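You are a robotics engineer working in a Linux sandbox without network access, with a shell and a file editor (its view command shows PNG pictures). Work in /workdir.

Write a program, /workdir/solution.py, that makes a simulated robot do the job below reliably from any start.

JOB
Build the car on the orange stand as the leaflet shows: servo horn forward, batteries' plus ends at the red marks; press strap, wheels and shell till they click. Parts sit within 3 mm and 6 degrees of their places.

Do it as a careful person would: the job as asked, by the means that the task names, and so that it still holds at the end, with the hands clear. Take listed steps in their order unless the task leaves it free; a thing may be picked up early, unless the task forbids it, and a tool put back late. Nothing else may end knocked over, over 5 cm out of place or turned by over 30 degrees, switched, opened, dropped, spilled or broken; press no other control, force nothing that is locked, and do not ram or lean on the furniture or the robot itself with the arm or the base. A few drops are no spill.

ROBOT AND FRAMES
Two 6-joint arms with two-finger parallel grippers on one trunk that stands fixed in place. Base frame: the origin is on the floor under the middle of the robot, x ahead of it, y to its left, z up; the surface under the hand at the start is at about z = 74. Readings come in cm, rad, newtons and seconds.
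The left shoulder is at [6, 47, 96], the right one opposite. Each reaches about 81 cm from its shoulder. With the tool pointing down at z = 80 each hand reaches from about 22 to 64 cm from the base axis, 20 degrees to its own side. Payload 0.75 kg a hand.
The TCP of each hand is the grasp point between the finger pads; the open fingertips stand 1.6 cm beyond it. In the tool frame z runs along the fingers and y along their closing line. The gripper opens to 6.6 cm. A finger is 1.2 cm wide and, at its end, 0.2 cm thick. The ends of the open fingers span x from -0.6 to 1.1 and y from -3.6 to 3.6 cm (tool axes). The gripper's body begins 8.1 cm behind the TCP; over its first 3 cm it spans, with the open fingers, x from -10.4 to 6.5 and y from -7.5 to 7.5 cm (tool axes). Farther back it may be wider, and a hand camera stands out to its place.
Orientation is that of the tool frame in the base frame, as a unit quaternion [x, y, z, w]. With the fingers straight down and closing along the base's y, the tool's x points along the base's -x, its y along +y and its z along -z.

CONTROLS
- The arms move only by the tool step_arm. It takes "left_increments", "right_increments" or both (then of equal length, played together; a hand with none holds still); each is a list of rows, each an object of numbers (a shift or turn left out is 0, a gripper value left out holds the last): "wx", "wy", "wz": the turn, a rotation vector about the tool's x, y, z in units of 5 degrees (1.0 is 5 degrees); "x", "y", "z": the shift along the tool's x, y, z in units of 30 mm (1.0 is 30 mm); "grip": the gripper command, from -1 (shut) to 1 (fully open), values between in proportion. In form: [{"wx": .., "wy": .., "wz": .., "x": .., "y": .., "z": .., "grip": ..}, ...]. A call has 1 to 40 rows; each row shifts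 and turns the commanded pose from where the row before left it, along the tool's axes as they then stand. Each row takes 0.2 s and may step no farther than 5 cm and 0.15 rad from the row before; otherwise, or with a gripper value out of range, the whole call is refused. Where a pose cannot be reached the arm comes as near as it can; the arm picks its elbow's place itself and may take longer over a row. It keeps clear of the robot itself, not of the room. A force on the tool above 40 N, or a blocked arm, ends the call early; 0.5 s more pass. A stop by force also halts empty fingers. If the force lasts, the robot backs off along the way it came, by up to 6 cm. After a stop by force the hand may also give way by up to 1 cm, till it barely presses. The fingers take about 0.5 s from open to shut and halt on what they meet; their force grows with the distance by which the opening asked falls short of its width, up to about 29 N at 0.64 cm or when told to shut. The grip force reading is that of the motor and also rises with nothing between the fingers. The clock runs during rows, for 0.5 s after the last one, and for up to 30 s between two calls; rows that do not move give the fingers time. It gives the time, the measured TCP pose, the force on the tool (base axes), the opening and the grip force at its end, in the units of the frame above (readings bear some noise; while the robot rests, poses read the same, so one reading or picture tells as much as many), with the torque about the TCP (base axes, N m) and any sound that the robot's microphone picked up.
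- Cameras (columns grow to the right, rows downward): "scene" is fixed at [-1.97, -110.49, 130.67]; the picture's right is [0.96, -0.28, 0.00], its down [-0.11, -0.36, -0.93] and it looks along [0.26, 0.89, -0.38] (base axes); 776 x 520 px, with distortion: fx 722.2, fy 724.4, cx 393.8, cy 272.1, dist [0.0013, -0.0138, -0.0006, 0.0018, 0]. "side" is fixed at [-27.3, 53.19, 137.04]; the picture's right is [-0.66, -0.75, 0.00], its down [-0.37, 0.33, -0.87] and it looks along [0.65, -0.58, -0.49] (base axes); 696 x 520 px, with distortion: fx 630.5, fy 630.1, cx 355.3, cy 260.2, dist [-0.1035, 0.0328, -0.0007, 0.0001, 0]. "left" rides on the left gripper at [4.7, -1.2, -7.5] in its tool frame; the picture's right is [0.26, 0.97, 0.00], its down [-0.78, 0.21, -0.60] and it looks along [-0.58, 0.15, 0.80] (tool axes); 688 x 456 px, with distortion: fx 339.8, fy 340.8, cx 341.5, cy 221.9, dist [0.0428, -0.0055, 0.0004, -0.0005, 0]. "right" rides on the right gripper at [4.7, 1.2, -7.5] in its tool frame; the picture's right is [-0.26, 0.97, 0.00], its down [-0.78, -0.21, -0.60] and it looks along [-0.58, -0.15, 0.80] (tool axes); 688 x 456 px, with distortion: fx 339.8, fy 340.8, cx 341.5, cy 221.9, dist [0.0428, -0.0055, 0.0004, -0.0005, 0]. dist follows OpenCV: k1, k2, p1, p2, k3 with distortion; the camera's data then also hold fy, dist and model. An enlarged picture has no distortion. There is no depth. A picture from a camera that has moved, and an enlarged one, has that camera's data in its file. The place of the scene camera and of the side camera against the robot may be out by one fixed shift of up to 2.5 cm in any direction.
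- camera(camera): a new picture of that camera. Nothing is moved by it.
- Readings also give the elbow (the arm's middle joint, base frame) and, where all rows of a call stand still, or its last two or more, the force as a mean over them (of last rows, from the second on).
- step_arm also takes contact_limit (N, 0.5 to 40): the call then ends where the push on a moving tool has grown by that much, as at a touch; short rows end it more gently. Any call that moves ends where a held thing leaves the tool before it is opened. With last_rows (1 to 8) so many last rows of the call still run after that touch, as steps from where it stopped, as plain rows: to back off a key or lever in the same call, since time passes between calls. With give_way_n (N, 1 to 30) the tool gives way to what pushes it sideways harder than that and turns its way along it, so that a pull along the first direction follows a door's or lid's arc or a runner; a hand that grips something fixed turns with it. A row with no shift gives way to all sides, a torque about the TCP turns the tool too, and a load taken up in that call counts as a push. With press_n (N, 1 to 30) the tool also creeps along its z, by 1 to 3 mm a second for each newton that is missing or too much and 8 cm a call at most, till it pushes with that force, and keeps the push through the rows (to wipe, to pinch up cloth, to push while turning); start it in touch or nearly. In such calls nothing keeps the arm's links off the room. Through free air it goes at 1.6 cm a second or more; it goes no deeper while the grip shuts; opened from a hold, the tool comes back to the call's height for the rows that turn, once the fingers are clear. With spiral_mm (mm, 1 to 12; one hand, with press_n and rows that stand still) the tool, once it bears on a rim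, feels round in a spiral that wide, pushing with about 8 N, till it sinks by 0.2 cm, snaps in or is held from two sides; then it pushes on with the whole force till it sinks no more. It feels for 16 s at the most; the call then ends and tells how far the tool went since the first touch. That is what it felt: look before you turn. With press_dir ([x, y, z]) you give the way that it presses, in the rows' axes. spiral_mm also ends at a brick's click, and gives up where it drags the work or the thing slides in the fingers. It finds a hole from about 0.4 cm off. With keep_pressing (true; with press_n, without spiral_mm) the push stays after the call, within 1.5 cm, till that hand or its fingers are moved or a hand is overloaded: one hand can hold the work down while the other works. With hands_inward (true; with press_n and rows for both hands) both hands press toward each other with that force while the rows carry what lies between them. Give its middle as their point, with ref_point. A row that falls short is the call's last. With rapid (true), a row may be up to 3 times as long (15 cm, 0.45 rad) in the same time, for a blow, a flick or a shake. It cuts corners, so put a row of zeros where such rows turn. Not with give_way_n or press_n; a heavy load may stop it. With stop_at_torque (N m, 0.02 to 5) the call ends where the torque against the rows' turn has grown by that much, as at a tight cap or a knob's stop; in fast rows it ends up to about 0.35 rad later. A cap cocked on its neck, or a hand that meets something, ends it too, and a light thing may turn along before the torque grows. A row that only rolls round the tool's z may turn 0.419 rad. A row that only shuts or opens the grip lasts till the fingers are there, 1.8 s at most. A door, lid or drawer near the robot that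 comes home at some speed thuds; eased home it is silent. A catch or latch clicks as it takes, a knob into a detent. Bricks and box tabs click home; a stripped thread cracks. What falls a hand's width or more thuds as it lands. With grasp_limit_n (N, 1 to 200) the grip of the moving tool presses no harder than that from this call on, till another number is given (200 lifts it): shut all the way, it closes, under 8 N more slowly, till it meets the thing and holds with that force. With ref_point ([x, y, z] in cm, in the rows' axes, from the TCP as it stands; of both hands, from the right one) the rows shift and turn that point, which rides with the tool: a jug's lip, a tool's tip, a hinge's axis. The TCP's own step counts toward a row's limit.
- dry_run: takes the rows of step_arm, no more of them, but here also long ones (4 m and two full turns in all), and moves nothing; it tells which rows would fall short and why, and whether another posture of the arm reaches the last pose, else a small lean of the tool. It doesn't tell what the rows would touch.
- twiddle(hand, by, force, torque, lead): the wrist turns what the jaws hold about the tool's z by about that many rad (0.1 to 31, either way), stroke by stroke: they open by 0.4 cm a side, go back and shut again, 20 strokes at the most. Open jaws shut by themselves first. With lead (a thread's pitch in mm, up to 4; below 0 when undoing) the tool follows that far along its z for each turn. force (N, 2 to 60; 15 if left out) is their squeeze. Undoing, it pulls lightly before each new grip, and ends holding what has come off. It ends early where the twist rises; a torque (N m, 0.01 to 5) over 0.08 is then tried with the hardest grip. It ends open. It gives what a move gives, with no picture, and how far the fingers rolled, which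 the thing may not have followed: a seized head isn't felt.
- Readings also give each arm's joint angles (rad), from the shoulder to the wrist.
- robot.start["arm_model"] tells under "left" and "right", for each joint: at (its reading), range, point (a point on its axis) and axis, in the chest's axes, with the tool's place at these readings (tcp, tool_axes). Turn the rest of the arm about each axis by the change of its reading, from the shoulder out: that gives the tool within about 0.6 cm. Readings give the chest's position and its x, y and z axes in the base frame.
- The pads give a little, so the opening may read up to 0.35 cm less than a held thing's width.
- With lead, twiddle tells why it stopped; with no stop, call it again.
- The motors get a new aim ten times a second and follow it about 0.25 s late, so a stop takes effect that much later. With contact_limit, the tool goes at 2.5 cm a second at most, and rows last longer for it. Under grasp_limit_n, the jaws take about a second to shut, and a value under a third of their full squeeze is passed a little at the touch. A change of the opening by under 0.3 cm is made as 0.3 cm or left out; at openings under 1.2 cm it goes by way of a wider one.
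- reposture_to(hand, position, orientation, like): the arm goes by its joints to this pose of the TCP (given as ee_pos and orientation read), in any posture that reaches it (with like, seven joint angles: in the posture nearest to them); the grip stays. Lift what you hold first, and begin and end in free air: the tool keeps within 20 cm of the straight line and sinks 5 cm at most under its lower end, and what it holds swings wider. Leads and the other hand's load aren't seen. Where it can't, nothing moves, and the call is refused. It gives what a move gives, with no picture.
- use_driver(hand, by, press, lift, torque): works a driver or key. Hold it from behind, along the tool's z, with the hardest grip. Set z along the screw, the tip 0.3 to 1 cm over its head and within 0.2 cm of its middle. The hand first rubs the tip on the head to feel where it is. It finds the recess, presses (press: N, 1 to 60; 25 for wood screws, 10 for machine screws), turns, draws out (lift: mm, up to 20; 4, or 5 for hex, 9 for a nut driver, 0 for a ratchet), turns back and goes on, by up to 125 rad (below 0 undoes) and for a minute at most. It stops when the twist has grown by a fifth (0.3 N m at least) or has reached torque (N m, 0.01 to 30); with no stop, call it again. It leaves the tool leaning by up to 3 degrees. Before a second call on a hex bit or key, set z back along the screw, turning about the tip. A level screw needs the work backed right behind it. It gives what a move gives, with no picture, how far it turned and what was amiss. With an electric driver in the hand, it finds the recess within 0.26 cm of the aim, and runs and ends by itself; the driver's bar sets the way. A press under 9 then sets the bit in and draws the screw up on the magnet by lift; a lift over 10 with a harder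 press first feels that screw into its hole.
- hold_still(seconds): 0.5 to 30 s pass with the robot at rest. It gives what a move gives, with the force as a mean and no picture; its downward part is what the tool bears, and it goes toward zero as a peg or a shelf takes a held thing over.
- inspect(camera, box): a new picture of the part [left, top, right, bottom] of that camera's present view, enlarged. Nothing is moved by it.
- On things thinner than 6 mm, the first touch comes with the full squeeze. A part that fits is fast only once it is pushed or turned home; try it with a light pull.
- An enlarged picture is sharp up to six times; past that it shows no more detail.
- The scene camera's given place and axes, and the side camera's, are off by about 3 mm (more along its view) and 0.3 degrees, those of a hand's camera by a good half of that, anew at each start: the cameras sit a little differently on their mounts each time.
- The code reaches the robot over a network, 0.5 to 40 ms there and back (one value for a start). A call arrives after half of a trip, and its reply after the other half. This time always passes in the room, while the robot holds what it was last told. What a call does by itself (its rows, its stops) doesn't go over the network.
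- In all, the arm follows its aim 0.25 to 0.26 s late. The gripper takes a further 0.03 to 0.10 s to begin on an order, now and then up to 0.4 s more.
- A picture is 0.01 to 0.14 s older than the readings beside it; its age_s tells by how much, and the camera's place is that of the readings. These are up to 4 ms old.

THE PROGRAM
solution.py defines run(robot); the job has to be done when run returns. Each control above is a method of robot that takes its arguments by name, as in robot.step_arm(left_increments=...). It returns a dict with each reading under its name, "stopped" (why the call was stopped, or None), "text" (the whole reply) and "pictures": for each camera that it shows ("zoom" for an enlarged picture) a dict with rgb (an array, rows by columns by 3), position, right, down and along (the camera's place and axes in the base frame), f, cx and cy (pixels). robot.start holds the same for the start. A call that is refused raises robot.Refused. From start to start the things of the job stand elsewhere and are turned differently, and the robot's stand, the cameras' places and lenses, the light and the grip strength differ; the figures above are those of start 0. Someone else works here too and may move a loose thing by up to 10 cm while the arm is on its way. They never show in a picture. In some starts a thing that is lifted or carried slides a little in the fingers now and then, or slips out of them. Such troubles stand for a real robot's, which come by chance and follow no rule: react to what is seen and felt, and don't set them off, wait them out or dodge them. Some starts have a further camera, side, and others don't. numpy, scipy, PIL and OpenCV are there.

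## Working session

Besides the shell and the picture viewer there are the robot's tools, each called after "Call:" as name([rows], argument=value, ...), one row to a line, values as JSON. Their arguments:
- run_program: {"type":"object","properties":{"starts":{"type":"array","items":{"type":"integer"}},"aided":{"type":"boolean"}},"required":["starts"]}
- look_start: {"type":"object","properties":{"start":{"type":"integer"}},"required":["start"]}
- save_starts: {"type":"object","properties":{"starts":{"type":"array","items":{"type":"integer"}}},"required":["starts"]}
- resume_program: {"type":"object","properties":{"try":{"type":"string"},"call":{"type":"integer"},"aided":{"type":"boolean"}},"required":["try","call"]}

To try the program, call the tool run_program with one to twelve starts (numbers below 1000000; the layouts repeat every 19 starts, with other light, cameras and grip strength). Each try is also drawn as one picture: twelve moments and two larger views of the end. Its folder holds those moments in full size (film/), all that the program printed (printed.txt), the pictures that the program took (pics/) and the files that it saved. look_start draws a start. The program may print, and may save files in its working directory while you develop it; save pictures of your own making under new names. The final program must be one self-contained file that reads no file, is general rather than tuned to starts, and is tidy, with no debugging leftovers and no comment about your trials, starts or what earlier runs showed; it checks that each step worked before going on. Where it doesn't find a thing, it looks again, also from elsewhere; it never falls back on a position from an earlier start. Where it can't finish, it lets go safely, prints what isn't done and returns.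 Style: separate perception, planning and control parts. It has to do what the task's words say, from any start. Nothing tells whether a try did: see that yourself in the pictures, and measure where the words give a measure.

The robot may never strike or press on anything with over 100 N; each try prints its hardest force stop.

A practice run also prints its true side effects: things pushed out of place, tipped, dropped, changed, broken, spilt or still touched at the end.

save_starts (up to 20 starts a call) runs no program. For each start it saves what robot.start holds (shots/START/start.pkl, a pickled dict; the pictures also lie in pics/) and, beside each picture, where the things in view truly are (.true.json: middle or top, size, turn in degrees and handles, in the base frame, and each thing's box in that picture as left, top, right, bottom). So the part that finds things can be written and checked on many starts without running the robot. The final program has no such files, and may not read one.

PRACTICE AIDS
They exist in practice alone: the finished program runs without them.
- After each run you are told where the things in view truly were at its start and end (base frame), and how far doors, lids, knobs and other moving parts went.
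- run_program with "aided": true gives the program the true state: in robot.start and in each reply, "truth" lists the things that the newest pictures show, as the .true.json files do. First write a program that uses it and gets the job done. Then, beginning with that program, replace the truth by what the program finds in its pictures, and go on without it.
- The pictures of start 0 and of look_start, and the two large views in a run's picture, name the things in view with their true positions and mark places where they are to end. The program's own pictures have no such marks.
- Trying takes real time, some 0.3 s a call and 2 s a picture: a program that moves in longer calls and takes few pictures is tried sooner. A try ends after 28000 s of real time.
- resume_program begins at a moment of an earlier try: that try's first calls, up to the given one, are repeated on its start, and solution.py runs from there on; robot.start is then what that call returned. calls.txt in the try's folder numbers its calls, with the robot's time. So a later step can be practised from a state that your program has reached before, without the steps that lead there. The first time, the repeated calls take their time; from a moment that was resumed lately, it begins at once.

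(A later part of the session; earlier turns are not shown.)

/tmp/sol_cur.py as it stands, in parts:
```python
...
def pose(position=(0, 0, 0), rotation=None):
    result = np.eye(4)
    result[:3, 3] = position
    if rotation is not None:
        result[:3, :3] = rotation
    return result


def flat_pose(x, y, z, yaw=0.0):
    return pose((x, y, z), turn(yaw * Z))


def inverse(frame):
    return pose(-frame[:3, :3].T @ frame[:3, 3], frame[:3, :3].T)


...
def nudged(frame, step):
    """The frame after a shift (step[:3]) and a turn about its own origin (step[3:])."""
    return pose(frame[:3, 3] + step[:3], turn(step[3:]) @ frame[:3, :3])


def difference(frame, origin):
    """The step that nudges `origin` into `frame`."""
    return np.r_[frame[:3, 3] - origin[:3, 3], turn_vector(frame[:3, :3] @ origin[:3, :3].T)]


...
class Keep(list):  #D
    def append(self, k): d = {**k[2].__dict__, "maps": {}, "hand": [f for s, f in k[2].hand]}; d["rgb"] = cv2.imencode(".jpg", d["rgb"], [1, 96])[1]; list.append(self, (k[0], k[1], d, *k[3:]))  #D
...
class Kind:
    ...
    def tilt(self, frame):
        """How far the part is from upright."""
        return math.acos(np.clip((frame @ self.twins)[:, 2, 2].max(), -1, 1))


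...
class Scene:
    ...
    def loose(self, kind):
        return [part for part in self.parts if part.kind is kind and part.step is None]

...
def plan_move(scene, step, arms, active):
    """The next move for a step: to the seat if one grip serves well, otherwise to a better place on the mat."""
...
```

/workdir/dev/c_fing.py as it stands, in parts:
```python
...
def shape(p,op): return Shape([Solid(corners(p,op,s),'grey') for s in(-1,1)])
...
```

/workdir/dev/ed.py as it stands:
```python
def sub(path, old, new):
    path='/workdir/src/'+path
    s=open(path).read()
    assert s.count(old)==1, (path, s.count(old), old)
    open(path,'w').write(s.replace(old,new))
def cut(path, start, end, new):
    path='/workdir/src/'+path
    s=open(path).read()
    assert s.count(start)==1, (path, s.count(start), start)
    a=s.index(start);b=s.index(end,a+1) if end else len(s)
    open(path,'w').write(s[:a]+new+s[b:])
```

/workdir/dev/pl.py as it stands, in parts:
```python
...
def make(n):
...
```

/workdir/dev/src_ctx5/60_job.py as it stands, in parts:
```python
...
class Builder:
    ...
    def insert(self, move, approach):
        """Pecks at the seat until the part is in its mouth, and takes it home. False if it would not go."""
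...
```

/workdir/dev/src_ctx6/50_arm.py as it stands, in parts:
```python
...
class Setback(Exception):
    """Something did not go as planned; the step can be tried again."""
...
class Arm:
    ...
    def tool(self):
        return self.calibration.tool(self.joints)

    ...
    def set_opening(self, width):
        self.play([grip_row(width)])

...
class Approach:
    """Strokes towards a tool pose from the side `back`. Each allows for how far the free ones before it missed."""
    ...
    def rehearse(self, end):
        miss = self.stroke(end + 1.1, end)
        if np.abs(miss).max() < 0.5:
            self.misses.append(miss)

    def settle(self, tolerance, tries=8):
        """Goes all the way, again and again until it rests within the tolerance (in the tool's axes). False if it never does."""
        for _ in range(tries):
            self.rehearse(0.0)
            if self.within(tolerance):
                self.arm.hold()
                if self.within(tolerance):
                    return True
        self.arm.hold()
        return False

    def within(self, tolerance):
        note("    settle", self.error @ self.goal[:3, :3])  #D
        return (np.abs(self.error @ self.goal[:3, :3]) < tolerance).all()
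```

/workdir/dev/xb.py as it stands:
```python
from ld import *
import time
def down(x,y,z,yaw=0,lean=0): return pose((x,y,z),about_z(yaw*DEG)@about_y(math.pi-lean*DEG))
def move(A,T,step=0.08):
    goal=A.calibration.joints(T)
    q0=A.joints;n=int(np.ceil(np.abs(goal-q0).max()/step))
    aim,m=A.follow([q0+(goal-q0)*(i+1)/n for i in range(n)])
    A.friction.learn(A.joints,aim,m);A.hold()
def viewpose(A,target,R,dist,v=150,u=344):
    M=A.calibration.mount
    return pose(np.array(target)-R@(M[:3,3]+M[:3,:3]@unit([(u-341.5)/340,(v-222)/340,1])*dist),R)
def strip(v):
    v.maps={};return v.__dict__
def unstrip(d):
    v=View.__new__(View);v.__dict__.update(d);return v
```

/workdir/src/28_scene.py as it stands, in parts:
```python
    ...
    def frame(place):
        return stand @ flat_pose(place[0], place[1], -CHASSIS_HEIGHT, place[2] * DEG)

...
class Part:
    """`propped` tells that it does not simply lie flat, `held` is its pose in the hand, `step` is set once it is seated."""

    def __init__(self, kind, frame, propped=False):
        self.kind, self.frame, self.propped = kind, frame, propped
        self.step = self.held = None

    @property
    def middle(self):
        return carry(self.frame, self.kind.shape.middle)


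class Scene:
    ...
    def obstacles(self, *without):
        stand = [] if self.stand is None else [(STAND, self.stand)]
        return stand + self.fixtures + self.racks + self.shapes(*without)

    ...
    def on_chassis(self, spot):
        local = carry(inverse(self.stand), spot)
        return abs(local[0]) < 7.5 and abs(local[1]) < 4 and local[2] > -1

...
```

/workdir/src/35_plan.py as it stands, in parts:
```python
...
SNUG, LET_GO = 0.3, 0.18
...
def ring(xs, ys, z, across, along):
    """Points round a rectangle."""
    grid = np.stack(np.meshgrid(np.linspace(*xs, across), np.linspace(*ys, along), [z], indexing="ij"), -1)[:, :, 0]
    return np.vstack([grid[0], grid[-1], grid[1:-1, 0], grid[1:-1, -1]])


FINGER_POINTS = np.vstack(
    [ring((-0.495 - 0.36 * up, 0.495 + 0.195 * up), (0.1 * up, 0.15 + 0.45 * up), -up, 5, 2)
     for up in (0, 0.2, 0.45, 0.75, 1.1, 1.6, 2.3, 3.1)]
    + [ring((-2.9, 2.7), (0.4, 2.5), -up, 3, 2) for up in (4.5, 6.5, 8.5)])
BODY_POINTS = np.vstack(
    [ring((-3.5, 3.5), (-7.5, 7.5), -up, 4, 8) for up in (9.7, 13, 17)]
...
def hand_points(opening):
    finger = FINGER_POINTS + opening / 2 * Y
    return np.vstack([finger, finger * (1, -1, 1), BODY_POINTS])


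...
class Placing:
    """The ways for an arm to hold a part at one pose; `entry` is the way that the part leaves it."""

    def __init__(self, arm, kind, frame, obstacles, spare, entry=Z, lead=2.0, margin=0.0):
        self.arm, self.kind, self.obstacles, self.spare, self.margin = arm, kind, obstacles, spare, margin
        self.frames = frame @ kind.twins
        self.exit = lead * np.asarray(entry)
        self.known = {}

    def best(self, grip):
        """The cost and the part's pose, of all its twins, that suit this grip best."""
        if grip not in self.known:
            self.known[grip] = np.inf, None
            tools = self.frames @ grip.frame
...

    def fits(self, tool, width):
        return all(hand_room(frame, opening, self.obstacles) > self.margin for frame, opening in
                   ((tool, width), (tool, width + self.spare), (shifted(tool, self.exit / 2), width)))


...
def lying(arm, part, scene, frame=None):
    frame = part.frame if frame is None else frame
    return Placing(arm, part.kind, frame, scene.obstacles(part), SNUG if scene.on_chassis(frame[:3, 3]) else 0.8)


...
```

```bash
cd /workdir; cat src/60_job.py
```

```text
class Hands:
    """Both arms. One works while the other is parked."""

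    def __init__(self, robot, scene):
        self.arms = self.right, self.left = Arm(robot, "right"), Arm(robot, "left")
        self.scene = scene
        self.active = None

    @property
    def other(self):
        return self.left if self.active is self.right else self.right

    def use(self, arm):
        if self.active is not arm:
            if self.active is not None:
                self.park()
                arm.read(self.active.reply)
            self.active = arm
            arm.sync()

    def park(self):
        self.travel(self.active, pointing_down((30, self.active.sign * 46, TABLE_Z + 23)))

    def travel(self, arm, goal, load=None, opening=None):
        """Goes to a tool pose round everything known; `load` is the part in the hand."""
        self.use(arm)
        points = hand_points(max(arm.opening, opening or 0))
        if load is not None:
            points = np.vstack([points, carry(load.held, load.kind.shape.corners[::3])])
        path = route(arm, arm.tool, goal, points, self.scene.obstacles(load), load is not None)
        if path is None:
            raise Setback("there is no clear way for the hand")
        arm.follow(path, opening=opening)

    def look_at(self, arm, spot):
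        """A view of the spot from some way off; None if the arm cannot get one."""
        tool = vantage(arm, np.asarray(spot, float), self.scene.obstacles())
        if tool is None:
            return None
        self.travel(arm, tool, opening=FULL_OPENING)
        return arm.look()[0]


# ======================================================================================
# Control: looking about
# ======================================================================================

class Scout:
    """Takes the hand cameras to where they can fill in the scene."""
    LOOKS = 12

    def __init__(self, hands):
        self.hands, self.scene = hands, hands.scene
        self.chance = np.random.default_rng(0)

    def survey(self):
        hands, scene = self.hands, self.scene
        for arm in hands.arms:
            arm.sync()
        for arm in hands.arms:
            arm.look()
            arm.follow(between(arm.joints, arm.calibration.joints(pointing_down((33, arm.sign * 34, TABLE_Z + 24)))))
            self.measure_fingers(arm)
        hands.active = hands.left
        views = self.find_stand(hands.right) + self.find_stand(hands.left)
        scene.fixtures.append((LEAFLET, find_leaflet(views, scene.stand)))
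        note("leaflet", (inverse(scene.stand) @ scene.fixtures[-1][1])[:2, 3], yaw_of(scene.fixtures[-1][1]) / DEG)  #D
        for view in views[::-1]:
            scene.note_mat(view)
            scene.note_racks(view)
        self.search(KINDS)
        front = hands.look_at(hands.active, carry(scene.stand, (-14, 4, -CHASSIS_HEIGHT)))
        if front is not None:
            scene.note_mat(front)

    @staticmethod
    def measure_fingers(arm):
        tips = [carry(arm.tool, list(itertools.product((-1.4, 1.1), sided(side, 3, 4.2), (-1.8, 0.4)))) for side in (-1, 1)]
        zooms = arm.look(*tips)[1:]
        for view in zooms:
            view.frame, view.hand = arm.calibration.mount, []
        mount, score = find_fingers(zooms, arm.opening)
        note("fingers", arm.side, difference(mount, arm.calibration.mount)[:3], score)  #D
        if score > 0.5:
            arm.calibration.mount = mount

    def find_stand(self, arm):
        """Finds the stand or, if the other arm has, makes this arm's count of the grid's squares agree with it."""
        views, scene = [], self.scene
        spot = None if scene.stand is None else scene.stand[:3, 3]
        for y in (-16, -29, -4, 8, 21):
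            if spot is None:
                self.hands.travel(arm, pointing_down((34, y, TABLE_Z + 24), lean=8 * DEG))
                views += arm.look()
                spot = next(iter(blobs(views[-1], "orange", TABLE_Z + 0.5, (6, 200), [])), None)
        for ahead, aside in ((-2, 5), (-2, 12), (-5, 0), (1, 8), (-5, 16)) if spot is not None else ():
            scene.fixtures.append((LEAFLET_ZONE, pose((*spot[:2], TABLE_Z))))
            wide = self.hands.look_at(arm, (spot[0] + ahead, spot[1] + arm.sign * aside, TABLE_Z + 3))
            scene.fixtures.pop()
            spots = [] if wide is None else blobs(wide, "orange", TABLE_Z + 0.5, (3, 200), [])
            if not spots:
                continue
            views.append(wide)
            spot = np.mean([other for other in spots if np.linalg.norm(other - spots[0]) < 12], axis=0)
            rough = recognise([wide], STAND, np.r_[spot[:2], TABLE_Z], [pose(CHASSIS_HEIGHT * Z)], [], finalists=4).frame
            prior = stiffness((1, 1, 0.03), np.array([0.1, 0.1, 3]) * DEG)
            seen = Sighting([arm.zoom(wide, carry(rough, STAND.corners))], STAND, rough, prior, [], 0.2)
            note("stand", arm.side, seen)  #D
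            if seen.beats(0.55, 0.5, 0.5):
                scene.stand = seen.frame if scene.stand is None else scene.stand
                shift = GRID * np.round((scene.stand - seen.frame)[:3, 3] / GRID)
                arm.calibration.origin += shift
                for view in views:
                    view.reframe(pose(shift))
                return views
        raise Setback("the stand is not to be seen")

    def identify(self, arm, wide, kind, spot, known=None):
        middle = spot if known is not None else self.scene.floor(spot) + Z
        reach = 1.5 * kind.shape.radius * np.array([1, 1, 0.5])
        return self.scene.identify(arm.zoom(wide, middle + reach * np.vstack([np.eye(3), -np.eye(3)])), kind, spot, known)

    def notice(self, arm, wide, kinds):
        """Adds to the scene the parts of these kinds that a view shows."""
        scene = self.scene
        scene.note_mat(wide)
        scene.note_racks(wide)
        for kind in kinds:
            ready = kind not in (BATTERIES, WHEELS) or scene.has_racks(kind)
            for spot in scene.spots(wide, kind)[:6] if ready and scene.missing(kind) else ():
                if scene.missing(kind) and not hidden(wide, spot[None], scene.shapes(), 0.3)[0]:
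                    scene.parts += filter(None, [self.identify(arm, wide, kind, spot)])

    def search(self, kinds, hint=None):
        """Looks where most is still unseen, near the hint first, until all parts of these kinds are found."""
        hands, scene = self.hands, self.scene
        centre, spread = (carry(scene.stand, (-4, 6, 0)), 24) if hint is None else (hint, 10)
        odds = scene.vacant() / (1 + (np.linalg.norm((scene.cells - centre)[..., :2], axis=-1) / spread) ** 2) ** 2
        odds *= 0.2 + 0.8 * cv2.dilate(scene.bare.astype(np.uint8), np.ones((21, 21), np.uint8))
        for _ in range(self.LOOKS):
            if not any(scene.missing(kind) for kind in kinds):
                return
            scores = cv2.blur(odds, (41, 21)) * np.where(scene.cells[..., 1] * hands.active.sign > -6, 1, 0.6)
            cell = np.unravel_index((scores * self.chance.uniform(0.9, 1, scores.shape)).argmax(), scores.shape)
            spot = scene.cells[cell]
            arm = hands.active if spot[1] * hands.active.sign > -6 else hands.other
            wide = hands.look_at(arm, spot)
            note(" search", [kind.name for kind in kinds if scene.missing(kind)], spot[:2], arm.side, wide is not None)  #D
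            odds *= 1 - 0.7 * np.exp(-(np.linalg.norm(scene.cells - spot, axis=-1) / 8) ** 2)
            if wide is not None:
                KEEP.append(("search", "motor", wide, pose(spot)))  #D
                self.notice(arm, wide, kinds)
                odds[scene.in_sight(wide)] *= 0.05

    def check_source(self, move):
        """Looks at the part from just above it. True if it lies about where the move expects it."""
        part = move.part
        wide = move.arm.look()[0]
        self.scene.note_mat(wide)
        found = self.identify(move.arm, wide, part.kind, part.middle, part)
        if found is None:
            return None
        part.frame, part.propped = found.frame, found.propped
        source = part.kind.twin_near(part.frame, move.source)
        change, move.source = difference(source, move.source), source
        return np.linalg.norm(change[:3]) < 1.0 and np.linalg.norm(change[3:]) < 12 * DEG

    def check_hold(self, move):
        """Measures how the part lies in the hand, and returns the views."""
        arm, part = move.arm, move.part
        if not arm.holds(move.grip):
            raise Setback(f"the {part.kind.name} has left the hand")
        wide = arm.look()[0]
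        tool = wide.frame @ inverse(arm.calibration.mount)
        fellows = [other.frame for other in self.scene.parts if other.kind is part.kind and other is not part]
        wide.hand = [(finger_mask(move.grip.width), tool)] + [(part.kind.backdrop, frame) for frame in fellows]
        zoom = arm.zoom(wide, carry(tool @ part.held, 1.5 * part.kind.shape.corners))
        seen = find_held(zoom, part, tool)
        KEEP.append(("hold", part.kind.name, zoom, seen.frame, tool @ part.held))  #D
        change = difference(inverse(tool) @ seen.frame, part.held); note("  hold", change[:3], change[3:] / DEG, seen.edges, seen.colours, seen.visible)  #D
        if seen.edges < 0.45:
            raise Setback(f"the {part.kind.name} is not to be seen in the hand")
        part.held, part.frame = inverse(tool) @ seen.frame, seen.frame
        return [wide, zoom]

    def sight_seats(self, arm, parts):
        """Sights parts near their seats from here and from one side. Each view is set right by the stand in it."""
        scene, looks = self.scene, []
        for tool in (None, side_glance(arm, scene.obstacles())):
            if tool is not None:
                self.hands.travel(arm, tool)
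            views = arm.look(*[carry(part.frame, 1.5 * part.kind.shape.corners) for part in parts])
            looks.append((scene.note_stand(views[:2]), views[1:]))
        for stand, zooms in looks:
            for zoom in zooms:
                zoom.reframe(scene.stand @ inverse(stand))
        sightings = {part: scene.find_near([zooms[k] for _, zooms in looks], part) for k, part in enumerate(parts)}
        for k, part in enumerate(parts): KEEP.extend(("seat", part.kind.name, zooms[k], sightings[part].frame) for _, zooms in looks)  #D
        return sightings


# ======================================================================================
# Control: the job
# ======================================================================================

class Lost(Setback):
    """A part is not where it was thought to be."""

    def __init__(self, part):
        super().__init__(f"the {part.kind.name} is not where it was")
        self.part = part


class Builder:
    ATTEMPTS = 14
    PUSHES = 8, 11, 14, 17, 20, 24, 28
    FEELERS = 0.08 * np.array([[(0, 0), (0, 0), (1, 0), (-1, 0)], [(0, 0), (0, 1), (0, -1), (0, 0)],
                               [(0, 0), (1, 1), (-1, -1), (1, -1)], [(0, 0), (-1, 1), (2, 0), (-2, 0)]])

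    def __init__(self, robot):
        self.scene = Scene()
        self.hands = Hands(robot, self.scene)
        self.scout = Scout(self.hands)
        self.move = None

    def undone(self):
        return [step for step in STEPS if not any(part.step is step for part in self.scene.parts)]

    def build(self):
        """Works at the first step that is not done, until none is left."""
        self.scout.survey()
        attempts, setback = dict.fromkeys(STEPS, 0), None
        while self.undone():
            step = self.undone()[0]
            attempts[step] += 1
            if attempts[step] > self.ATTEMPTS:
                raise Setback(f"{step.title}: {setback or 'it does not sit right'}")
            try:
                if setback is not None:
                    self.recover(setback)
                setback = None
                self.advance(step)
            except Setback as trouble:
                note("!!", type(trouble).__name__, trouble, "call", len(TRACE))  #D
                setback = trouble

    def advance(self, step):
        """Makes one move towards a step, or goes on with the one that is under way."""
        if self.move is None:
            if not self.scene.loose(step.kind):
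                self.scout.search([step.kind])
            move = plan_move(self.scene, step, self.hands.arms, self.hands.active)
            if move is None:
                self.scene.parts = [part for part in self.scene.parts if part not in self.scene.loose(step.kind) or part.propped]
                raise Setback(f"no {step.kind.name} can be reached")
            note("##", step.title, move.arm.side, move.step is not None, "from", move.source[:3, 3], "to", move.target[:3, 3], "cost", move.cost, "call", len(TRACE))  #D
            self.pick(move)
        if self.move.step is None:
            self.set_down(self.move)
        else:
            self.fit(self.move)

    def recover(self, setback):
        """Gets the hand free after a setback. A part that is gone is sought; one that gives trouble twice is laid down."""
        arm, move = self.hands.active, self.move
        arm.sync()
        lost = setback.part if isinstance(setback, Lost) else None
        if move is not None and arm.holds(move.grip):
            move.mishaps += 1
            if move.mishaps > 1:
                self.give_up(move)
        elif move is not None:
            lost, self.move = move.part, None
            lost.frame, lost.held = arm.tool @ lost.held, None
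        if arm.tool[2, 3] < TABLE_Z + CHASSIS_HEIGHT + 4:
            arm.slide(raised_pose(arm, arm.tool, 2.5))
        if lost in self.scene.parts:
            self.scene.parts.remove(lost)
            self.scout.search([lost.kind], lost.middle)

    def give_up(self, move):
        """Turns a move into one that lays the part down again."""
        target = plan_put_down(self.scene, move)
        move.target, move.step = move.source if target is None else target, None

    # ---- taking a part and putting it down

    def pick(self, move):
        arm, part, grip = move.arm, move.part, move.grip
        self.hands.travel(arm, move.source @ grip.frame @ pose(-3.5 * Z), opening=FULL_OPENING)
        there = self.scout.check_source(move)
        if there is None:
            raise Lost(part)
        if not there:
            raise Setback(f"the {part.kind.name} has moved")
        tool = move.source @ grip.frame
        opening = widest_opening(tool, grip, self.scene.obstacles(part))
        arm.slide(tool @ pose(-2.3 * Z), opening)
        approach = Approach(arm, tool, -tool[:3, 2])
        approach.rehearse(1.2)
        for tries_left in (2, 1, 0):
            if not approach.settle(np.array([0.15, min(0.12, (opening - grip.width) / 3), 0.1]) + 0.02 * (2 - tries_left)) and tries_left:
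                continue
            arm.set_opening(0)
            note("  grasp", arm.opening, grip.width, "from", opening, approach.error @ tool[:3, :3])  #D
            if not arm.holds(grip):
                arm.set_opening(opening)
                raise Setback(f"the fingers missed the {part.kind.name}")
            if approach.gap > -0.14 or not tries_left:
                break
            arm.set_opening(opening)
        offset = difference(inverse(arm.tool) @ move.source, inverse(grip.frame)) * (1, 0, 1, 0, 1, 0)
        part.held, self.move = nudged(inverse(grip.frame), offset), move
        arm.slide(raised_pose(arm, arm.tool, 2.2))

    def let_go(self, move):
        arm, part = move.arm, move.part
        part.frame, part.held, self.move = arm.tool @ part.held, None, None
        arm.set_opening(max(arm.opening + 0.33, widest_opening(arm.tool, move.grip, self.scene.obstacles(part), LET_GO, part.kind.berth)))
        arm.slide(raised_pose(arm, arm.tool, 3.0))
        arm.set_opening(FULL_OPENING)

    def set_down(self, move):
        arm, part = move.arm, move.part
        self.hands.travel(arm, raised_pose(arm, move.target @ inverse(part.held), 2.3), part)
        self.scout.check_hold(move)
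        approach = Approach(arm, move.target @ inverse(part.held), Z)
        approach.rehearse(1.2)
        approach.settle(0.2)
        part.propped = part.propped and part.kind.misfit(move.target, move.source) < 0.6
        self.let_go(move)

    # ---- fitting a part

    def fit(self, move):
        arm, part, step, kind = move.arm, move.part, move.step, move.part.kind
        entry = self.scene.stand[:3, :3] @ step.entry
        hover = shifted(move.target @ inverse(part.held), (kind.lead + 0.45) * entry)
        self.hands.travel(arm, raised_pose(arm, hover, 1.5), part)
        for feelers in self.FEELERS:
            arm.slide(shifted(move.target @ inverse(part.held), (kind.lead + 0.45) * entry))
            stand = self.scene.note_stand(self.scout.check_hold(move))
            move.target = kind.twin_near(stand @ step.release, move.target)
            approach = Approach(arm, move.target @ inverse(part.held), entry)
            note("  room", hand_room(approach.goal, move.grip.width, self.scene.obstacles(part)), strain(arm, approach.goal))  #D
            if hand_room(approach.goal, move.grip.width, self.scene.obstacles(part)) < kind.berth - 0.14 or strain(arm, approach.goal) == np.inf:
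                break
            arm.heard = ""
            approach.rehearse(kind.lead + 0.1)
            if self.peck(move, approach, feelers) if kind.poise is None else self.lay_in(move, approach):
                self.let_go(move)
                return self.confirm(arm, part, step)
            approach.stroke(kind.lead + 1.2, kind.lead + 0.5)
        move.mishaps += 1
        raise Setback(f"the {kind.name} does not go in")

    def peck(self, move, approach, feelers):
        """Pecks round the seat until the part is in its mouth, and takes it home. False if it would not go."""
        arm, kind, entry = move.arm, move.part.kind, approach.back
        sideways = np.array([self.scene.stand[:3, 0], np.cross(entry, self.scene.stand[:3, 0])])
        for feeler in feelers:
            try:
                approach.rehearse(kind.lead + 0.1)
                approach.stroke(kind.lead + 1.2, kind.mouth / 3, feeler @ sideways)
                note("    peck", approach.error, approach.misses[-2:])  #D
                arm.push(-5 * entry)
                note("    push", approach.error, arm.reply[arm.side + "_force"], arm.heard)  #D
                for force in self.PUSHES if kind.clicks and approach.gap < kind.mouth else ():
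                    if not arm.clicked:
                        arm.push(-force * entry)
                        note("    press", force, approach.error, arm.reply[arm.side + "_force"], arm.heard)  #D
            except Interrupted as stop:
                note("    stop", stop)  #D
                if not arm.holds(move.grip):
                    raise
                arm.sync()
            arm.hold()
            if arm.clicked or approach.gap < kind.mouth and (not kind.clicks or self.is_fast(approach)):
                return True
        return False

    @staticmethod
    def is_fast(approach):
        """Tries with a light pull whether a part that gave no click holds all the same."""
        deepest = approach.gap
        approach.arm.stroke(shifted(approach.arm.tool, 0.7 * approach.back))
        note("    pull", approach.error)  #D
        approach.arm.hold()
        return approach.gap < min(deepest, 0.15) + 0.15

    @staticmethod
    def lay_in(move, approach):
        """Lowers a tilted part into its bay and eases its low end against the stop there. False if it did not get there."""
        arm, heel = move.arm, -unit(move.target[:3, 0] * (1, 1, 0))
        for _ in range(2):
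            if not approach.settle((0.1, 0.1, 0.15), 4):
                continue
            for force in (3, 5, 7):
                if force < 7 or approach.error @ heel < 0.12:
                    arm.push(force * heel)
                    note("    heel", force, approach.error @ np.c_[heel, np.cross(Z, heel), Z])  #D
            arm.hold()
            along, across, above = approach.error @ np.c_[heel, np.cross(Z, heel), Z]
            note("    laid", along, across, above)  #D
            if 0.03 < along < 0.38 and abs(across) < 0.12 and -0.14 < above < 0.26:
                return True
        return False

    def confirm(self, arm, part, step):
        """Unless it has clicked, looks at the part just fitted and at its fellows. One that is not right counts as loose."""
        scene, kind = self.scene, part.kind
        part.step, part.frame, part.propped = step, scene.stand @ step.seat, True
        if arm.clicked:
            return
        fellows = [other for other in scene.parts if other.kind is kind and other.step and not kind.clicks and other is not part]
        for other, seen in self.scout.sight_seats(arm, [part] + fellows).items():
            note("  seated", other.step.title, (inverse(scene.stand) @ seen.frame)[:3, 3] - other.step.seat[:3, 3], kind.misfit(seen.frame, other.frame), seen.edges, seen.colours, seen.visible, TRUTH(other))  #D
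            if seen.visible < 0.15:
                continue
            if not seen.beats(0.5, 0.2, 0.15):
                scene.parts.remove(other)
            elif kind.misfit(seen.frame, other.frame) > kind.play:
                other.step, other.frame = None, seen.frame

    def withdraw(self):
        """Lays down whatever is in the hand, and gets the hands clear."""
        if self.move is not None:
            self.give_up(self.move)
            self.set_down(self.move)
        if self.hands.active is not None:
            self.hands.park()


def run(robot):
    builder = Builder(robot)
    for task in (builder.build, builder.withdraw):
        try:
            task()
        except (Setback, robot.Refused) as trouble:
            print("Stopped:", trouble)
    undone = [step.title for step in builder.undone()]
    print("Not done: " + ", ".join(undone) if undone else "The car is built.")
    return builder  #D
```

```bash
cd /workdir; cat dev/ld.py dev/x1.py dev/x3.py dev/sm.py dev/hs.py dev/k.py dev/pl.py dev/ed.py
```

```text
import glob,pickle,sys
_src=''.join(open(f).read() for f in sorted(glob.glob('/workdir/src/*.py')))
open('/tmp/sol_cur.py','w').write(_src)
exec(compile(_src,'/tmp/sol_cur.py','exec'))
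np.set_printoptions(suppress=True,linewidth=220,precision=2)
from xb import *
import traceback,ld,zlib
def dump(scene):
    pickle.dump((list(KEEP),TRACE,scene.stand,scene.bare),open('keep.pkl','wb'))
    open('log.txt','w').write('\n'.join(LOG)+'\n')
def run(robot):
    t=time.time();box=[]
    init=ld.Builder.__init__
    def wrapped(self,r): init(self,r);box.append(self)
    ld.Builder.__init__=wrapped
    class Spy:
        def __getattr__(self,name):
            f=getattr(real,name)
            if name!='camera': return f
            def g(**kw):
                r=f(**kw);LAST['truth']=r.get('truth');return r
            return g
    real,robot=robot,Spy()
    try: ld.run(robot)
    except Exception: note(traceback.format_exc());print(traceback.format_exc()[-300:])
    dump(box[0].scene)
    print('time',round(time.time()-t),'sim',box[0].hands.active.reply['t'],'moves',sum(l.startswith('##') for l in LOG),'setbacks',sum(l.startswith('!!') for l in LOG),'MB',__import__('resource').getrusage(0).ru_maxrss//1024)
"""dev harness: forced drops during carries"""
from xb import *
import traceback,ld,x1
CFG=dict(prob=1.0,kinds=None,seed=0)
def truth(robot,name):
    out={}
    for cam in ('scene','left','right'):
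        for t in robot.camera(camera=cam).get('truth') or []:
            if name in t['name'].split()[-1]: out[tuple(t['centre'])]=(tuple(t['centre']),t.get('tilt'),t.get('yaw'))
    return list(out.values())
def run(robot):
    rng=np.random.default_rng(int(abs(robot.start['left_ee_pos'][0]*100))+CFG['seed']);done=set();box=[]
    travel=ld.Hands.travel;play=ld.Arm.play;advance=ld.Builder.advance;state={}
    def adv(self,step):
        state['step']=step;state['b']=self;state[step]=state.get(step,0)+1
        if state[step]>7 and self.move is None:
            note('@@ SKIP',step.title,truth(robot,step.kind.name))
            self.scene.parts=[p for p in self.scene.parts if p.kind is not step.kind or p.step or p.propped or step.kind is BATTERIES and p.frame[2,3]>74.8]
            p=Part(step.kind,self.scene.stand@step.seat);p.step=step;self.scene.parts.append(p);return
        advance(self,step)
    def trav(self,arm,goal,load=None,opening=None):
        step=state.get('step')
        if load is not None and step not in done and (CFG['kinds'] is None or step.kind.name in CFG['kinds']):
            done.add(step);state['arm']=rng.random()<CFG['prob']
        try: travel(self,arm,goal,load,opening)
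        finally: state['arm']=False
    def pl(self,rows):
        if state.get('arm') and len(rows)>5:
            state['arm']=False;k=int(rng.integers(1,len(rows)-3));rows=[dict(r) for r in rows[:k+3]];w=self.opening
            rows[k].update(grip_row(w+0.9));play(self,rows+[STILL]*3);self.sync();play(self,[grip_row(0)])
            note('@@ drop',state['step'].title,'tool',(inverse(state['b'].scene.stand)@self.tool)[:3,3],truth(robot,state['step'].kind.name))
            raise Interrupted('forced drop')
        play(self,rows)
    ld.Hands.travel=trav;ld.Arm.play=pl;ld.Builder.advance=adv;ld.Scout.LOOKS=7
    x1.run(robot)
import sys,glob,re
for d in sorted(glob.glob(f'/workdir/runs/{sys.argv[1]}_start*'),key=lambda d:int(d.split('start')[1])):
    try: L=open(d+'/log.txt').read().split('\n')
    except Exception: print(d,'no log');continue
    out=[];
    for l in L:
        if l.startswith('##'):
            w=l.split();i=w.index('from');out.append(' '+(w[1][:3] if w[2] not in('strap','servo','shell') else w[2][:3])+w[i-2][0].upper()+('' if w[i-1]=='True' else '~'))
        elif l.startswith('!!'): out.append('['+re.sub(r'^!! \w+ (the )?','',l)[:22]+' @'+l.split()[-1]+']')
        elif l.startswith('    peck'): out.append('p')
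        elif l.startswith('    laid'): out.append('l')
        elif l.startswith('  hold'): out.append('h')
        elif l.startswith('  grasp'): out.append('g')
        elif l.startswith('    pull'): out.append('u')
        elif l.startswith('    stop'): out.append('S')
        elif 'Traceback' in l: out.append(' CRASH')
    print(d.split('start')[1],''.join(out).replace('gh',':'))
import sys,glob,re,numpy as np
for r in sys.argv[1:]:
  for f in sorted(glob.glob(f'/workdir/runs/{r}_start*/log.txt')):
    for l in open(f):
        if l.startswith('##'): cur=l[3:22]
        if l.startswith('  hold'):
            v=np.array(re.findall(r'-?\d+\.\d*',l),float)
            if np.abs(v[:3]).max()>0.2 or np.abs(v[3:6]).max()>3.5 or v[6]<0.62: print(f.split('/')[3],cur,l.strip())
from calib import *
from xb import unstrip
SH=dict(motor=MOTOR,strap=STRAP,servo=SERVO,battery=BATTERY,wheel=WHEEL,shell=SHELL)
def load(run):
    K,T,S,*B=pickle.load(open(glob.glob(f'/workdir/runs/{run}/keep.pkl')[0],'rb'));out=[];load.bare=B
    for k in K:
        v=unstrip(k[2]);v.fingers=v.hand;v.hand=[];v.rgb=cv2.imdecode(v.rgb,1) if v.rgb.ndim<3 else v.rgb;out.append((k[0],k[1],v,*k[3:]))
    return out,T,S
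if __name__=='__main__':
    K,T,S=load(sys.argv[1]);sel=eval('K['+sys.argv[2]+']') if ':' in sys.argv[2] else [k for k in K if k[0] in sys.argv[2] and (len(sys.argv)<4 or k[1] in sys.argv[3])]
    ims=[]
    for k in sel:
        im=draw(k[2],[(SH[k[1]],k[3])],gain=1.3);cv2.putText(im,f'{[id(x) for x in K].index(id(k))} {k[0]} {k[1]}',(5,25),0,0.9,(0,255,255),2);ims.append(im)
    c=2 if len(ims)<=4 else 3 if len(ims)<=9 else 4
    tile(ims,c,sc={2:.9,3:.7,4:.55}[c])
from xb import *
import json,glob
class R: pass
def make(n):
    r=R();r.start=pickle.load(open(f'/workdir/shots/{n}/start.pkl','rb'))
    things={}
    for f in glob.glob(f'/workdir/shots/{n}/pics/*.true.json'):
        for t in json.load(open(f))['things']: things[(t['name'],*t['centre'])]=t
    things=list(things.values())
    sc=Scene();arms=(Arm(r,'right'),Arm(r,'left'))
    bat=[t for t in things if 'battery' in t['name']];wh=[t for t in things if 'wheel' in t['name']]
    x=bat[0]['centre'][0]-4.8;y=max(t['centre'][1] for t in bat)+14.6
    sc.stand=pose((x,y,79.25))
    sc.racks=[(BATTERY_RACK,pose((x+4.8,y-20.9,74)))]+[(WHEEL_RACK,flat_pose(x-9.2,y+s*17,74,0 if s>0 else math.pi)) for s in (-1,1)]
    for sh,f in sc.racks[1:]: sc.parts+=[Part(WHEELS,f@pose((0,yy,1.63)),True) for yy in(-2.3,2.3)]
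    for t in things:
        c,yaw,nm=t['centre'],t['yaw']*DEG,t['name']
        if 'battery' in nm: sc.parts.append(Part(BATTERIES,flat_pose(c[0],c[1],74.92,0)))
        if nm=='club motor': sc.parts.append(Part(MOTORS,flat_pose(c[0],c[1],74.77,yaw+math.pi)@pose((-.33,0,0))))
        if 'strap' in nm: sc.parts.append(Part(STRAPS,flat_pose(c[0],c[1],74.635,yaw+math.pi/2)))
        if 'servo' in nm: sc.parts.append(Part(SERVOS,flat_pose(c[0],c[1],74.85,yaw-math.pi/2)))
        if 'shell' in nm: sc.parts.append(Part(SHELLS,flat_pose(c[0],c[1],74,yaw-math.pi/2)))
        if 'leaflet' in nm: sc.fixtures.append((LEAFLET,flat_pose(c[0],c[1],74,yaw+math.pi/2)@pose((-7.25,0,0))))
    sc.bare=(sc.cells[...,0]>x-17.7+1.4)&(sc.cells[...,0]<x+9)&(sc.cells[...,1]<y+45)&(sc.cells[...,1]>y-30)
    return sc,arms
if __name__=='__main__':
  for n in map(int,sys.argv[1:]):
    sc,arms=make(n);out=[];t0=time.time();active=arms[0]
    for step in STEPS:
        for k in range(4):
            m=plan_move(sc,step,arms,active)
            if m is None: out.append(step.title+' NONE');break
            active=m.arm
            out.append('%s%s%s%.1f'%(step.kind.name[:3],m.arm.side[0].upper(),'' if m.step else '~',m.cost))
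            if m.step: m.part.step,m.part.frame=step,sc.stand@step.seat;break
            m.part.frame=m.target;m.part.propped=False
            if step.kind is SHELLS: out.append(str(m.target[:2,3]))
    print(n,' '.join(out),'t%.0f'%(time.time()-t0),flush=True)
def sub(path, old, new):
    path='/workdir/src/'+path
    s=open(path).read()
    assert s.count(old)==1, (path, s.count(old), old)
    open(path,'w').write(s.replace(old,new))
def cut(path, start, end, new):
    path='/workdir/src/'+path
    s=open(path).read()
    assert s.count(start)==1, (path, s.count(start), start)
    a=s.index(start);b=s.index(end,a+1) if end else len(s)
    open(path,'w').write(s[:a]+new+s[b:])
```

```bash
cd /workdir; cp -r src dev/src_ctx7; for s in 0 2 3; do echo == $s; grep -h "^@@" runs/029_start$s/log.txt | cut -c1-330; done
```

```text
== 0
@@ drop motor tool [-5.9   9.21  0.8 ] [((32.6, 6.1, 74.8), 0, -84.0)]
@@ drop motor strap tool [-0.89  6.41  0.69] [((41.0, 1.9, 74.6), 0, -148.0)]
@@ SKIP motor strap [((41.0, 1.9, 74.6), 0, -148.0)]
@@ drop steering servo tool [-3.68  4.07  3.38] [((38.5, 3.8, 75.0), 90, 137.0)]
@@ SKIP steering servo [((38.5, 3.8, 75.0), 90, 137.0)]
@@ drop battery in bay 1 tool [  3.64 -11.42  -1.95] [((44.4, -15.0, 74.5), 90, -158.0), ((43.5, -23.8, 74.9), 90, 90.0), ((43.5, -28.0, 74.9), 90, 90.0), ((43.5, -32.2, 74.9), 90, 90.0)]
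@@ drop battery in bay 3 tool [-0.97  0.28  3.86] [((37.8, -7.0, 79.8), 90, 90.0), ((38.1, -3.0, 80.3), 90, -152.0), ((43.5, -28.0, 74.9), 90, 90.0), ((43.5, -32.2, 74.9), 90, 90.0)]
@@ drop battery in bay 2 tool [  4.57 -12.77  -1.94] [((37.8, -7.0, 79.8), 90, 90.0), ((34.4, 4.0, 74.5), 90, 52.0), ((43.3, -23.9, 74.9), 90, -167.0), ((37.8, -4.3, 79.8), 90, -90.0)]
@@ SKIP battery in bay 2 [((37.8, -7.0, 79.8), 90, 90.0), ((34.3, 4.0, 74.5), 90, 51.0), ((37.7, -5.7, 79.8), 90, -90.0), ((37.8, -4.3, 79.8), 90, -90.0)]
@@ drop battery in bay 4 tool [-3.01  7.24 -2.17] [((37.8, -7.0, 79.8), 90, 90.0), ((34.5, 3.5, 74.5), 90, 64.0), ((37.7, -5.7, 79.8), 90, -90.0), ((37.8, -4.3, 79.8), 90, -90.0)]
@@ SKIP battery in bay 2 [((37.8, -7.0, 79.8), 90, 90.0), ((37.7, -2.9, 79.8), 90, 90.0), ((37.7, -5.7, 79.8), 90, -90.0), ((37.8, -4.3, 79.8), 90, -90.0)]
@@ drop front left wheel tool [-5.12 -6.57  0.12] [((32.8, -13.6, 75.3), 90, -5.0), ((29.5, -24.3, 75.6), 90, 0.0), ((29.5, 14.3, 75.6), 90, 180.0), ((29.5, 9.7, 75.6), 90, 180.0)]
@@ drop rear left wheel tool [ 4.83 -4.14  2.07] [((41.6, -9.6, 75.3), 90, 2.0), ((34.1, -8.0, 80.0), 90, 0.0), ((29.5, 14.3, 75.6), 90, 180.0), ((29.5, 9.7, 75.6), 90, 180.0)]
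@@ drop front right wheel tool [-4.61  3.98  2.34] [((43.5, -8.0, 80.0), 90, 0.0), ((34.1, -8.0, 80.0), 90, 0.0), ((33.5, 2.3, 75.3), 90, -177.0), ((29.5, 9.7, 75.6), 90, 180.0)]
@@ SKIP rear right wheel [((43.5, -8.0, 80.0), 90, 0.0), ((34.1, -8.0, 80.0), 90, 0.0), ((34.1, -2.0, 80.0), 90, 180.0), ((29.5, 9.7, 75.6), 90, 180.0)]
@@ drop body shell tool [-3.08  9.53  6.3 ] [((38.3, 5.6, 76.1), 3, -164.0)]
== 2
@@ drop motor tool [-1.86 14.82  0.85] [((49.4, 13.5, 74.8), 0, 11.0)]
@@ drop motor strap tool [-7.93  9.29  0.68] [((45.8, 9.5, 74.6), 180, 113.0)]
@@ SKIP motor strap [((45.8, 9.5, 74.6), 180, 113.0)]
@@ drop steering servo tool [-1.49 13.38  0.68] [((48.8, 9.6, 74.9), 0, 149.0)]
@@ drop battery in bay 1 tool [-1.07 -3.24  4.03] [((53.5, -19.6, 74.9), 90, 90.0), ((53.5, -23.8, 74.9), 90, 90.0), ((53.5, -28.0, 74.9), 90, 90.0), ((51.4, -12.1, 74.5), 90, -95.0)]
@@ SKIP battery in bay 1 [((53.5, -19.6, 74.9), 90, 90.0), ((53.5, -23.8, 74.9), 90, 90.0), ((53.6, -28.0, 74.9), 90, 90.0), ((47.7, -7.0, 79.8), 90, -90.0)]
@@ drop battery in bay 3 tool [-1.67  0.73  4.18] [((53.5, -19.6, 74.9), 90, 90.0), ((53.5, -23.8, 74.9), 90, 90.0), ((49.4, -4.8, 80.7), 117, 20.0), ((47.7, -7.0, 79.8), 90, -90.0)]
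@@ drop battery in bay 2 tool [ 0.02 -0.58  4.43] [((43.6, -24.8, 74.5), 90, -117.0), ((47.7, -4.4, 79.8), 90, -90.0), ((47.8, -5.7, 79.8), 90, -90.0), ((47.7, -7.0, 79.8), 90, -90.0)]
@@ SKIP battery in bay 4 [((47.6, -6.4, 80.5), 90, 90.0), ((47.7, -4.4, 79.8), 90, -90.0), ((47.7, -5.7, 79.8), 90, -90.0), ((47.7, -7.1, 79.8), 90, -90.0)]
@@ drop front left wheel tool [-4.46 -4.05  1.92] [((44.1, -9.6, 75.3), 90, -1.0), ((39.5, -24.3, 75.6), 90, 0.0), ((39.5, 14.3, 75.6), 90, 180.0), ((39.5, 9.7, 75.6), 90, 180.0)]
@@ drop rear left wheel tool [ 3.22 -5.28  3.95] [((49.2, -11.8, 75.3), 90, 0.0), ((44.1, -8.0, 80.0), 90, 0.0), ((39.5, 14.3, 75.6), 90, 180.0), ((39.5, 9.7, 75.6), 90, 180.0)]
@@ drop front right wheel tool [-5.35  6.78  2.47] [((53.5, -8.0, 80.0), 90, 0.0), ((44.1, -8.0, 80.0), 90, 0.0), ((39.5, 14.3, 75.6), 90, 180.0), ((3.6, -22.4, 5.8), 90, 56.0)]
@@ SKIP rear right wheel [((53.5, -8.0, 80.0), 90, 0.0), ((44.1, -8.0, 80.0), 90, 0.0), ((44.1, -2.0, 80.0), 90, 180.0), ((3.6, -22.4, 5.8), 90, 56.0)]
@@ drop body shell tool [-6.98  1.93  4.9 ] [((42.6, -2.2, 80.3), 41, -111.0)]
@@ SKIP body shell [((42.5, -2.0, 80.2), 40, -114.0)]
== 3
@@ drop motor tool [ 4.44  8.96 -2.73] [((43.3, 0.0, 74.8), 0, -65.0)]
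@@ drop motor strap tool [-9.62 17.4   0.98] [((29.0, 12.6, 74.6), 0, 36.0)]
@@ drop steering servo tool [-4.51  8.93 -2.31] [((35.0, -2.4, 75.0), 90, -160.0)]
@@ SKIP steering servo [((35.0, -2.4, 75.0), 90, -160.0)]
@@ drop battery in bay 1 tool [  4.79 -17.92  -0.24] [((43.5, -24.6, 74.9), 90, 90.0), ((43.5, -29.0, 74.9), 90, 90.0), ((43.5, -33.0, 74.9), 90, 90.0), ((47.0, -25.8, 74.8), 99, 133.0)]
@@ drop battery in bay 3 tool [  4.76 -14.07  -0.29] [((41.3, -24.7, 74.9), 90, 97.0), ((43.5, -29.0, 74.9), 90, 90.0), ((37.8, -12.1, 79.8), 90, -90.0), ((47.2, -26.7, 74.8), 98, 117.0)]
@@ drop battery in bay 2 tool [ 3.22 -8.3  -1.62] [((37.8, -9.3, 79.8), 90, -90.0), ((42.2, -20.0, 74.5), 90, -99.0), ((37.8, -12.1, 79.8), 90, -90.0), ((47.2, -26.7, 74.8), 98, 117.0)]
@@ drop battery in bay 4 tool [ 2.26 -1.03  4.12] [((37.8, -9.3, 79.8), 90, -90.0), ((37.7, -10.7, 79.8), 90, -90.0), ((37.8, -12.1, 79.8), 90, -90.0), ((42.9, -14.6, 74.5), 90, -97.0)]
@@ SKIP battery in bay 4 [((37.8, -9.3, 79.8), 90, -90.0), ((37.7, -10.7, 79.8), 90, -90.0), ((37.8, -12.1, 79.8), 90, -90.0), ((42.9, -14.6, 74.5), 90, -97.0)]
@@ drop front left wheel tool [-5.83 -7.84 -1.8 ] [((31.4, -21.5, 75.3), 90, -2.0), ((29.5, -29.3, 75.6), 90, 0.0), ((29.5, 9.3, 75.6), 90, 180.0), ((29.5, 4.7, 75.6), 90, 180.0)]
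@@ drop rear left wheel tool [ -0.1  -10.09  -1.68] [((34.1, -13.0, 80.0), 90, 0.0), ((35.3, -24.1, 75.3), 90, 0.0), ((29.5, 9.3, 75.6), 90, 180.0), ((29.5, 4.7, 75.6), 90, 180.0)]
@@ drop front right wheel tool [-4.56  4.29  2.17] [((34.1, -13.0, 80.0), 90, 0.0), ((43.5, -13.0, 80.0), 90, 0.0), ((29.5, 9.3, 75.6), 90, 180.0), ((34.1, -5.4, 75.3), 90, 179.0)]
@@ drop rear right wheel tool [4.89 4.06 1.85] [((34.1, -13.0, 80.0), 90, 0.0), ((43.5, -13.0, 80.0), 90, 0.0), ((34.1, -7.0, 80.0), 90, 180.0), ((43.9, -5.8, 75.3), 90, -180.0)]
@@ drop body shell tool [-4.65 16.22  5.79] [((38.0, 9.6, 75.9), 0, -127.0)]
```

```bash
cd /workdir/dev; cat > /tmp/e1.py <<'EOF'
from ed import *
cut('35_plan.py','FINGER_POINTS = np.vstack(','BODY_POINTS','''FINGER_POINTS = np.vstack(
    [ring((-0.495 - 0.36 * up, 0.495 + 0.195 * up), (0.1 * up, 0.15 + 0.45 * up), -up, 5 + int(0.7 * up), 2 + int(0.5 * up))
     for up in (0, 0.2, 0.45, *np.arange(0.75, 5.2, 0.4))]
    + [ring((-2.9, 2.7), (0.4, 2.5), -up, 5, 3) for up in (5.7, 7, 8.5)])
''')
# barred grips
sub('35_plan.py','''    """The ways for an arm to hold a part at one pose; `entry` is the way that the part leaves it."""

    def __init__(self, arm, kind, frame, obstacles, spare, entry=Z, lead=2.0, margin=0.0):
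        self.arm, self.kind, self.obstacles, self.spare, self.margin = arm, kind, obstacles, spare, margin
''','''    """The ways for an arm to hold a part at one pose. `entry` is the way that the part leaves it, and `barred` are
    tool poses that have failed there."""

    def __init__(self, arm, kind, frame, obstacles, spare, entry=Z, lead=2.0, margin=0.0, barred=()):
        self.arm, self.kind, self.obstacles, self.spare, self.margin, self.barred = arm, kind, obstacles, spare, margin, barred
''')
sub('35_plan.py','''    def fits(self, tool, width):
        return all(''','''    def fits(self, tool, width):
        if any(np.linalg.norm(difference(tool, other) * (1, 1, 1, 3, 3, 3)) < 0.6 for other in self.barred):
            return False
        return all(''')
sub('35_plan.py','''    return Placing(arm, part.kind, frame, scene.obstacles(part), SNUG if scene.on_chassis(frame[:3, 3]) else 0.8)''',
'''    spare = SNUG if scene.on_chassis(frame[:3, 3]) else 0.8
    return Placing(arm, part.kind, frame, scene.obstacles(part), spare, barred=part.barred)''')
sub('28_scene.py','''    """`propped` tells that it does not simply lie flat, `held` is its pose in the hand, `step` is set once it is seated."""
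''','''    """`propped` tells that it does not simply lie flat, `held` is its pose in the hand, `step` is set once it is seated,
    and `barred` are the tool poses at which it could not be taken."""
''')
sub('28_scene.py','''        self.step = self.held = None
''','''        self.step = self.held = None
        self.barred = []
''')
EOF
python /tmp/e1.py; python - <<'EOF'
import sys; sys.path.insert(0,'/workdir/dev')
from ld import *
print(len(FINGER_POINTS), len(hand_points(3)))
EOF
ls ../shots; time python pl.py 0 1 2
```

```text
98 346
0
1
10
11
12
13
14
15
16
17
18
2
3
4
5
6
7
8
9
0 motL~2.9 motR0.7 strL~3.6 strR1.1 serR1.4 batR0.6 batR0.6 batR1.3 batR1.0 wheR1.1 wheR0.1 wheL2.2 wheL1.5 sheL~2.7 [26.5 -5.5] sheR0.6 t25
1 motL~4.0 motR1.7 strL~7.8 strR1.7 serR4.1 batR1.0 batR1.7 batR1.4 batR1.4 wheR1.1 wheR0.8 wheR2.3 wheR3.0 sheL~9.9 [ 41.5 -10.5] sheR1.1 t25
2 motL~5.1 motR3.0 strL~5.4 strR3.3 serL~3.0 serR0.8 batR0.6 batR1.8 batR1.4 batR3.4 wheR1.1 wheR1.3 wheL2.7 wheL5.8 sheL~6.9 [36.5 -5.5] sheR2.4 t31Traceback (most recent call last):
  File "/tmp/e1.py", line 1, in <module>
    from ed import *
ModuleNotFoundError: No module named 'ed'

real	1m21.877s
user	1m21.039s
sys	0m0.118s
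```

```bash
cd /workdir/dev; PYTHONPATH=. python /tmp/e1.py; python - <<'EOF'
import sys; sys.path.insert(0,'/workdir/dev')
from ld import *
print(len(FINGER_POINTS), len(hand_points(3)))
EOF
time python pl.py 0 1 2
```

```text
246 642
0 motL~2.9 motR0.7 strL~3.6 strR1.1 serR1.4 batR0.6 batR0.6 batR1.3 batR1.0 wheR1.1 wheR0.1 wheL2.2 wheL1.5 sheL~2.7 [26.5 -5.5] sheR0.6 t30
1 motL~4.0 motR1.7 strL~7.8 strR1.7 serR4.1 batR1.0 batR1.7 batR1.4 batR1.4 wheR1.1 wheR0.8 wheR2.3 wheR3.0 sheL~9.9 [ 41.5 -10.5] sheR1.1 t29
2 motL~5.1 motR3.0 strL~5.4 strR3.3 serL~3.0 serR0.8 batR0.6 batR1.8 batR1.4 batR3.4 wheR1.1 wheR1.3 wheL2.7 wheL5.8 sheL~6.9 [36.5 -5.5] sheR2.4 t34
real	1m33.872s
user	1m33.693s
sys	0m0.075s
```

```bash
cd /workdir/dev; cat > /tmp/e2.py <<'EOF'
from ed import *
sub('60_job.py','''        approach = Approach(arm, tool, -tool[:3, 2])
        approach.rehearse(1.2)
        for tries_left in (2, 1, 0):
            if not approach.settle(np.array([0.15, min(0.12, (opening - grip.width) / 3), 0.1]) + 0.02 * (2 - tries_left)) and tries_left:
                continue
            arm.set_opening(0)
''','''        approach = Approach(arm, tool, -tool[:3, 2])
        part.barred.append(tool)
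        approach.rehearse(1.2)
        for tries_left in (2, 1, 0):
            if not approach.settle(np.array([0.15, min(0.12, (opening - grip.width) / 3), 0.1]) + 0.02 * (2 - tries_left)):
                if approach.gap > 0.4 or not (tries_left or approach.within(0.3)):
                    raise Setback(f"the fingers do not get round the {part.kind.name}")
                if tries_left:
                    continue
            arm.set_opening(0)
''')
sub('60_job.py','''        part.held, self.move = nudged(inverse(grip.frame), offset), move
''','''        part.held, part.barred, self.move = nudged(inverse(grip.frame), offset), [], move
''')
sub('50_arm.py','''            self.rehearse(0.0)
            if self.within(tolerance):
''','''            self.rehearse(0.0)
            blocked = blocked + 1 if self.gap > 0.4 else 0
            if blocked > 1:
                break
            if self.within(tolerance):
''')
sub('50_arm.py','''        for _ in range(tries):
            self.rehearse(0.0)
''','''        blocked = 0
        for _ in range(tries):
            self.rehearse(0.0)
''')
EOF
PYTHONPATH=. python /tmp/e2.py
cat > rt.py <<'EOF'
"""offline: can tipped parts be planned to their seats?"""
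from pl import *
def sim(n,kind,rest,xy,yaw):
    sc,arms=make(n);step=[s for s in STEPS if s.kind is kind][0]
    for s in STEPS[:STEPS.index(step)]:
        p=sc.loose(s.kind)[0];p.step=s;p.frame=sc.stand@s.seat
    part=sc.loose(kind)[0]
    sc.parts=[p for p in sc.parts if p.kind is not kind or p is part or p.step]
    part.propped=False;part.frame=flat_pose(sc.stand[0,3]+xy[0],sc.stand[1,3]+xy[1],74,yaw*DEG)@rest
    sc.parts=[p for p in sc.parts if p is part or p.step or np.linalg.norm(p.middle-part.middle)>p.kind.shape.radius+2.5]
    out=[];active=arms[0];t0=time.time()
    for k in range(5):
        m=plan_move(sc,step,arms,active)
        if m is None: out.append('NONE');break
        active=m.arm
        out.append('%s%s%.1f'%(m.arm.side[0].upper(),'' if m.step else '~%d'%(kind.tilt(m.target)/DEG),m.cost))
        if m.step: break
        part.frame=kind.settled(m.target) if hasattr(kind,'settled') else m.target
    return ' '.join(out)+' t%.0f'%(time.time()-t0)
if __name__=='__main__':
    rng=np.random.default_rng(1)
    for kind in KINDS:
        if kind.name not in sys.argv[1]: continue
        for r,rest in enumerate(kind.rests[1:]):
            for n in map(int,sys.argv[2:]):
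                xy=(rng.uniform(-5,3),rng.uniform(7.5,12));yaw=rng.uniform(0,360)
                print(kind.name,r+1,n,np.round(xy),int(yaw),sim(n,kind,rest,xy,yaw),flush=True)
EOF
(timeout 560 python rt.py strap,motor 0 2 > /tmp/a.txt &) ; timeout 560 python rt.py wheel 0 2 7; cat /tmp/a.txt
```

```text
strap 1 0 [-1. 12.] 51 L16.1 t176
strap 1 2 [3. 9.] 152 L~9018.0 R14.3 t357
```

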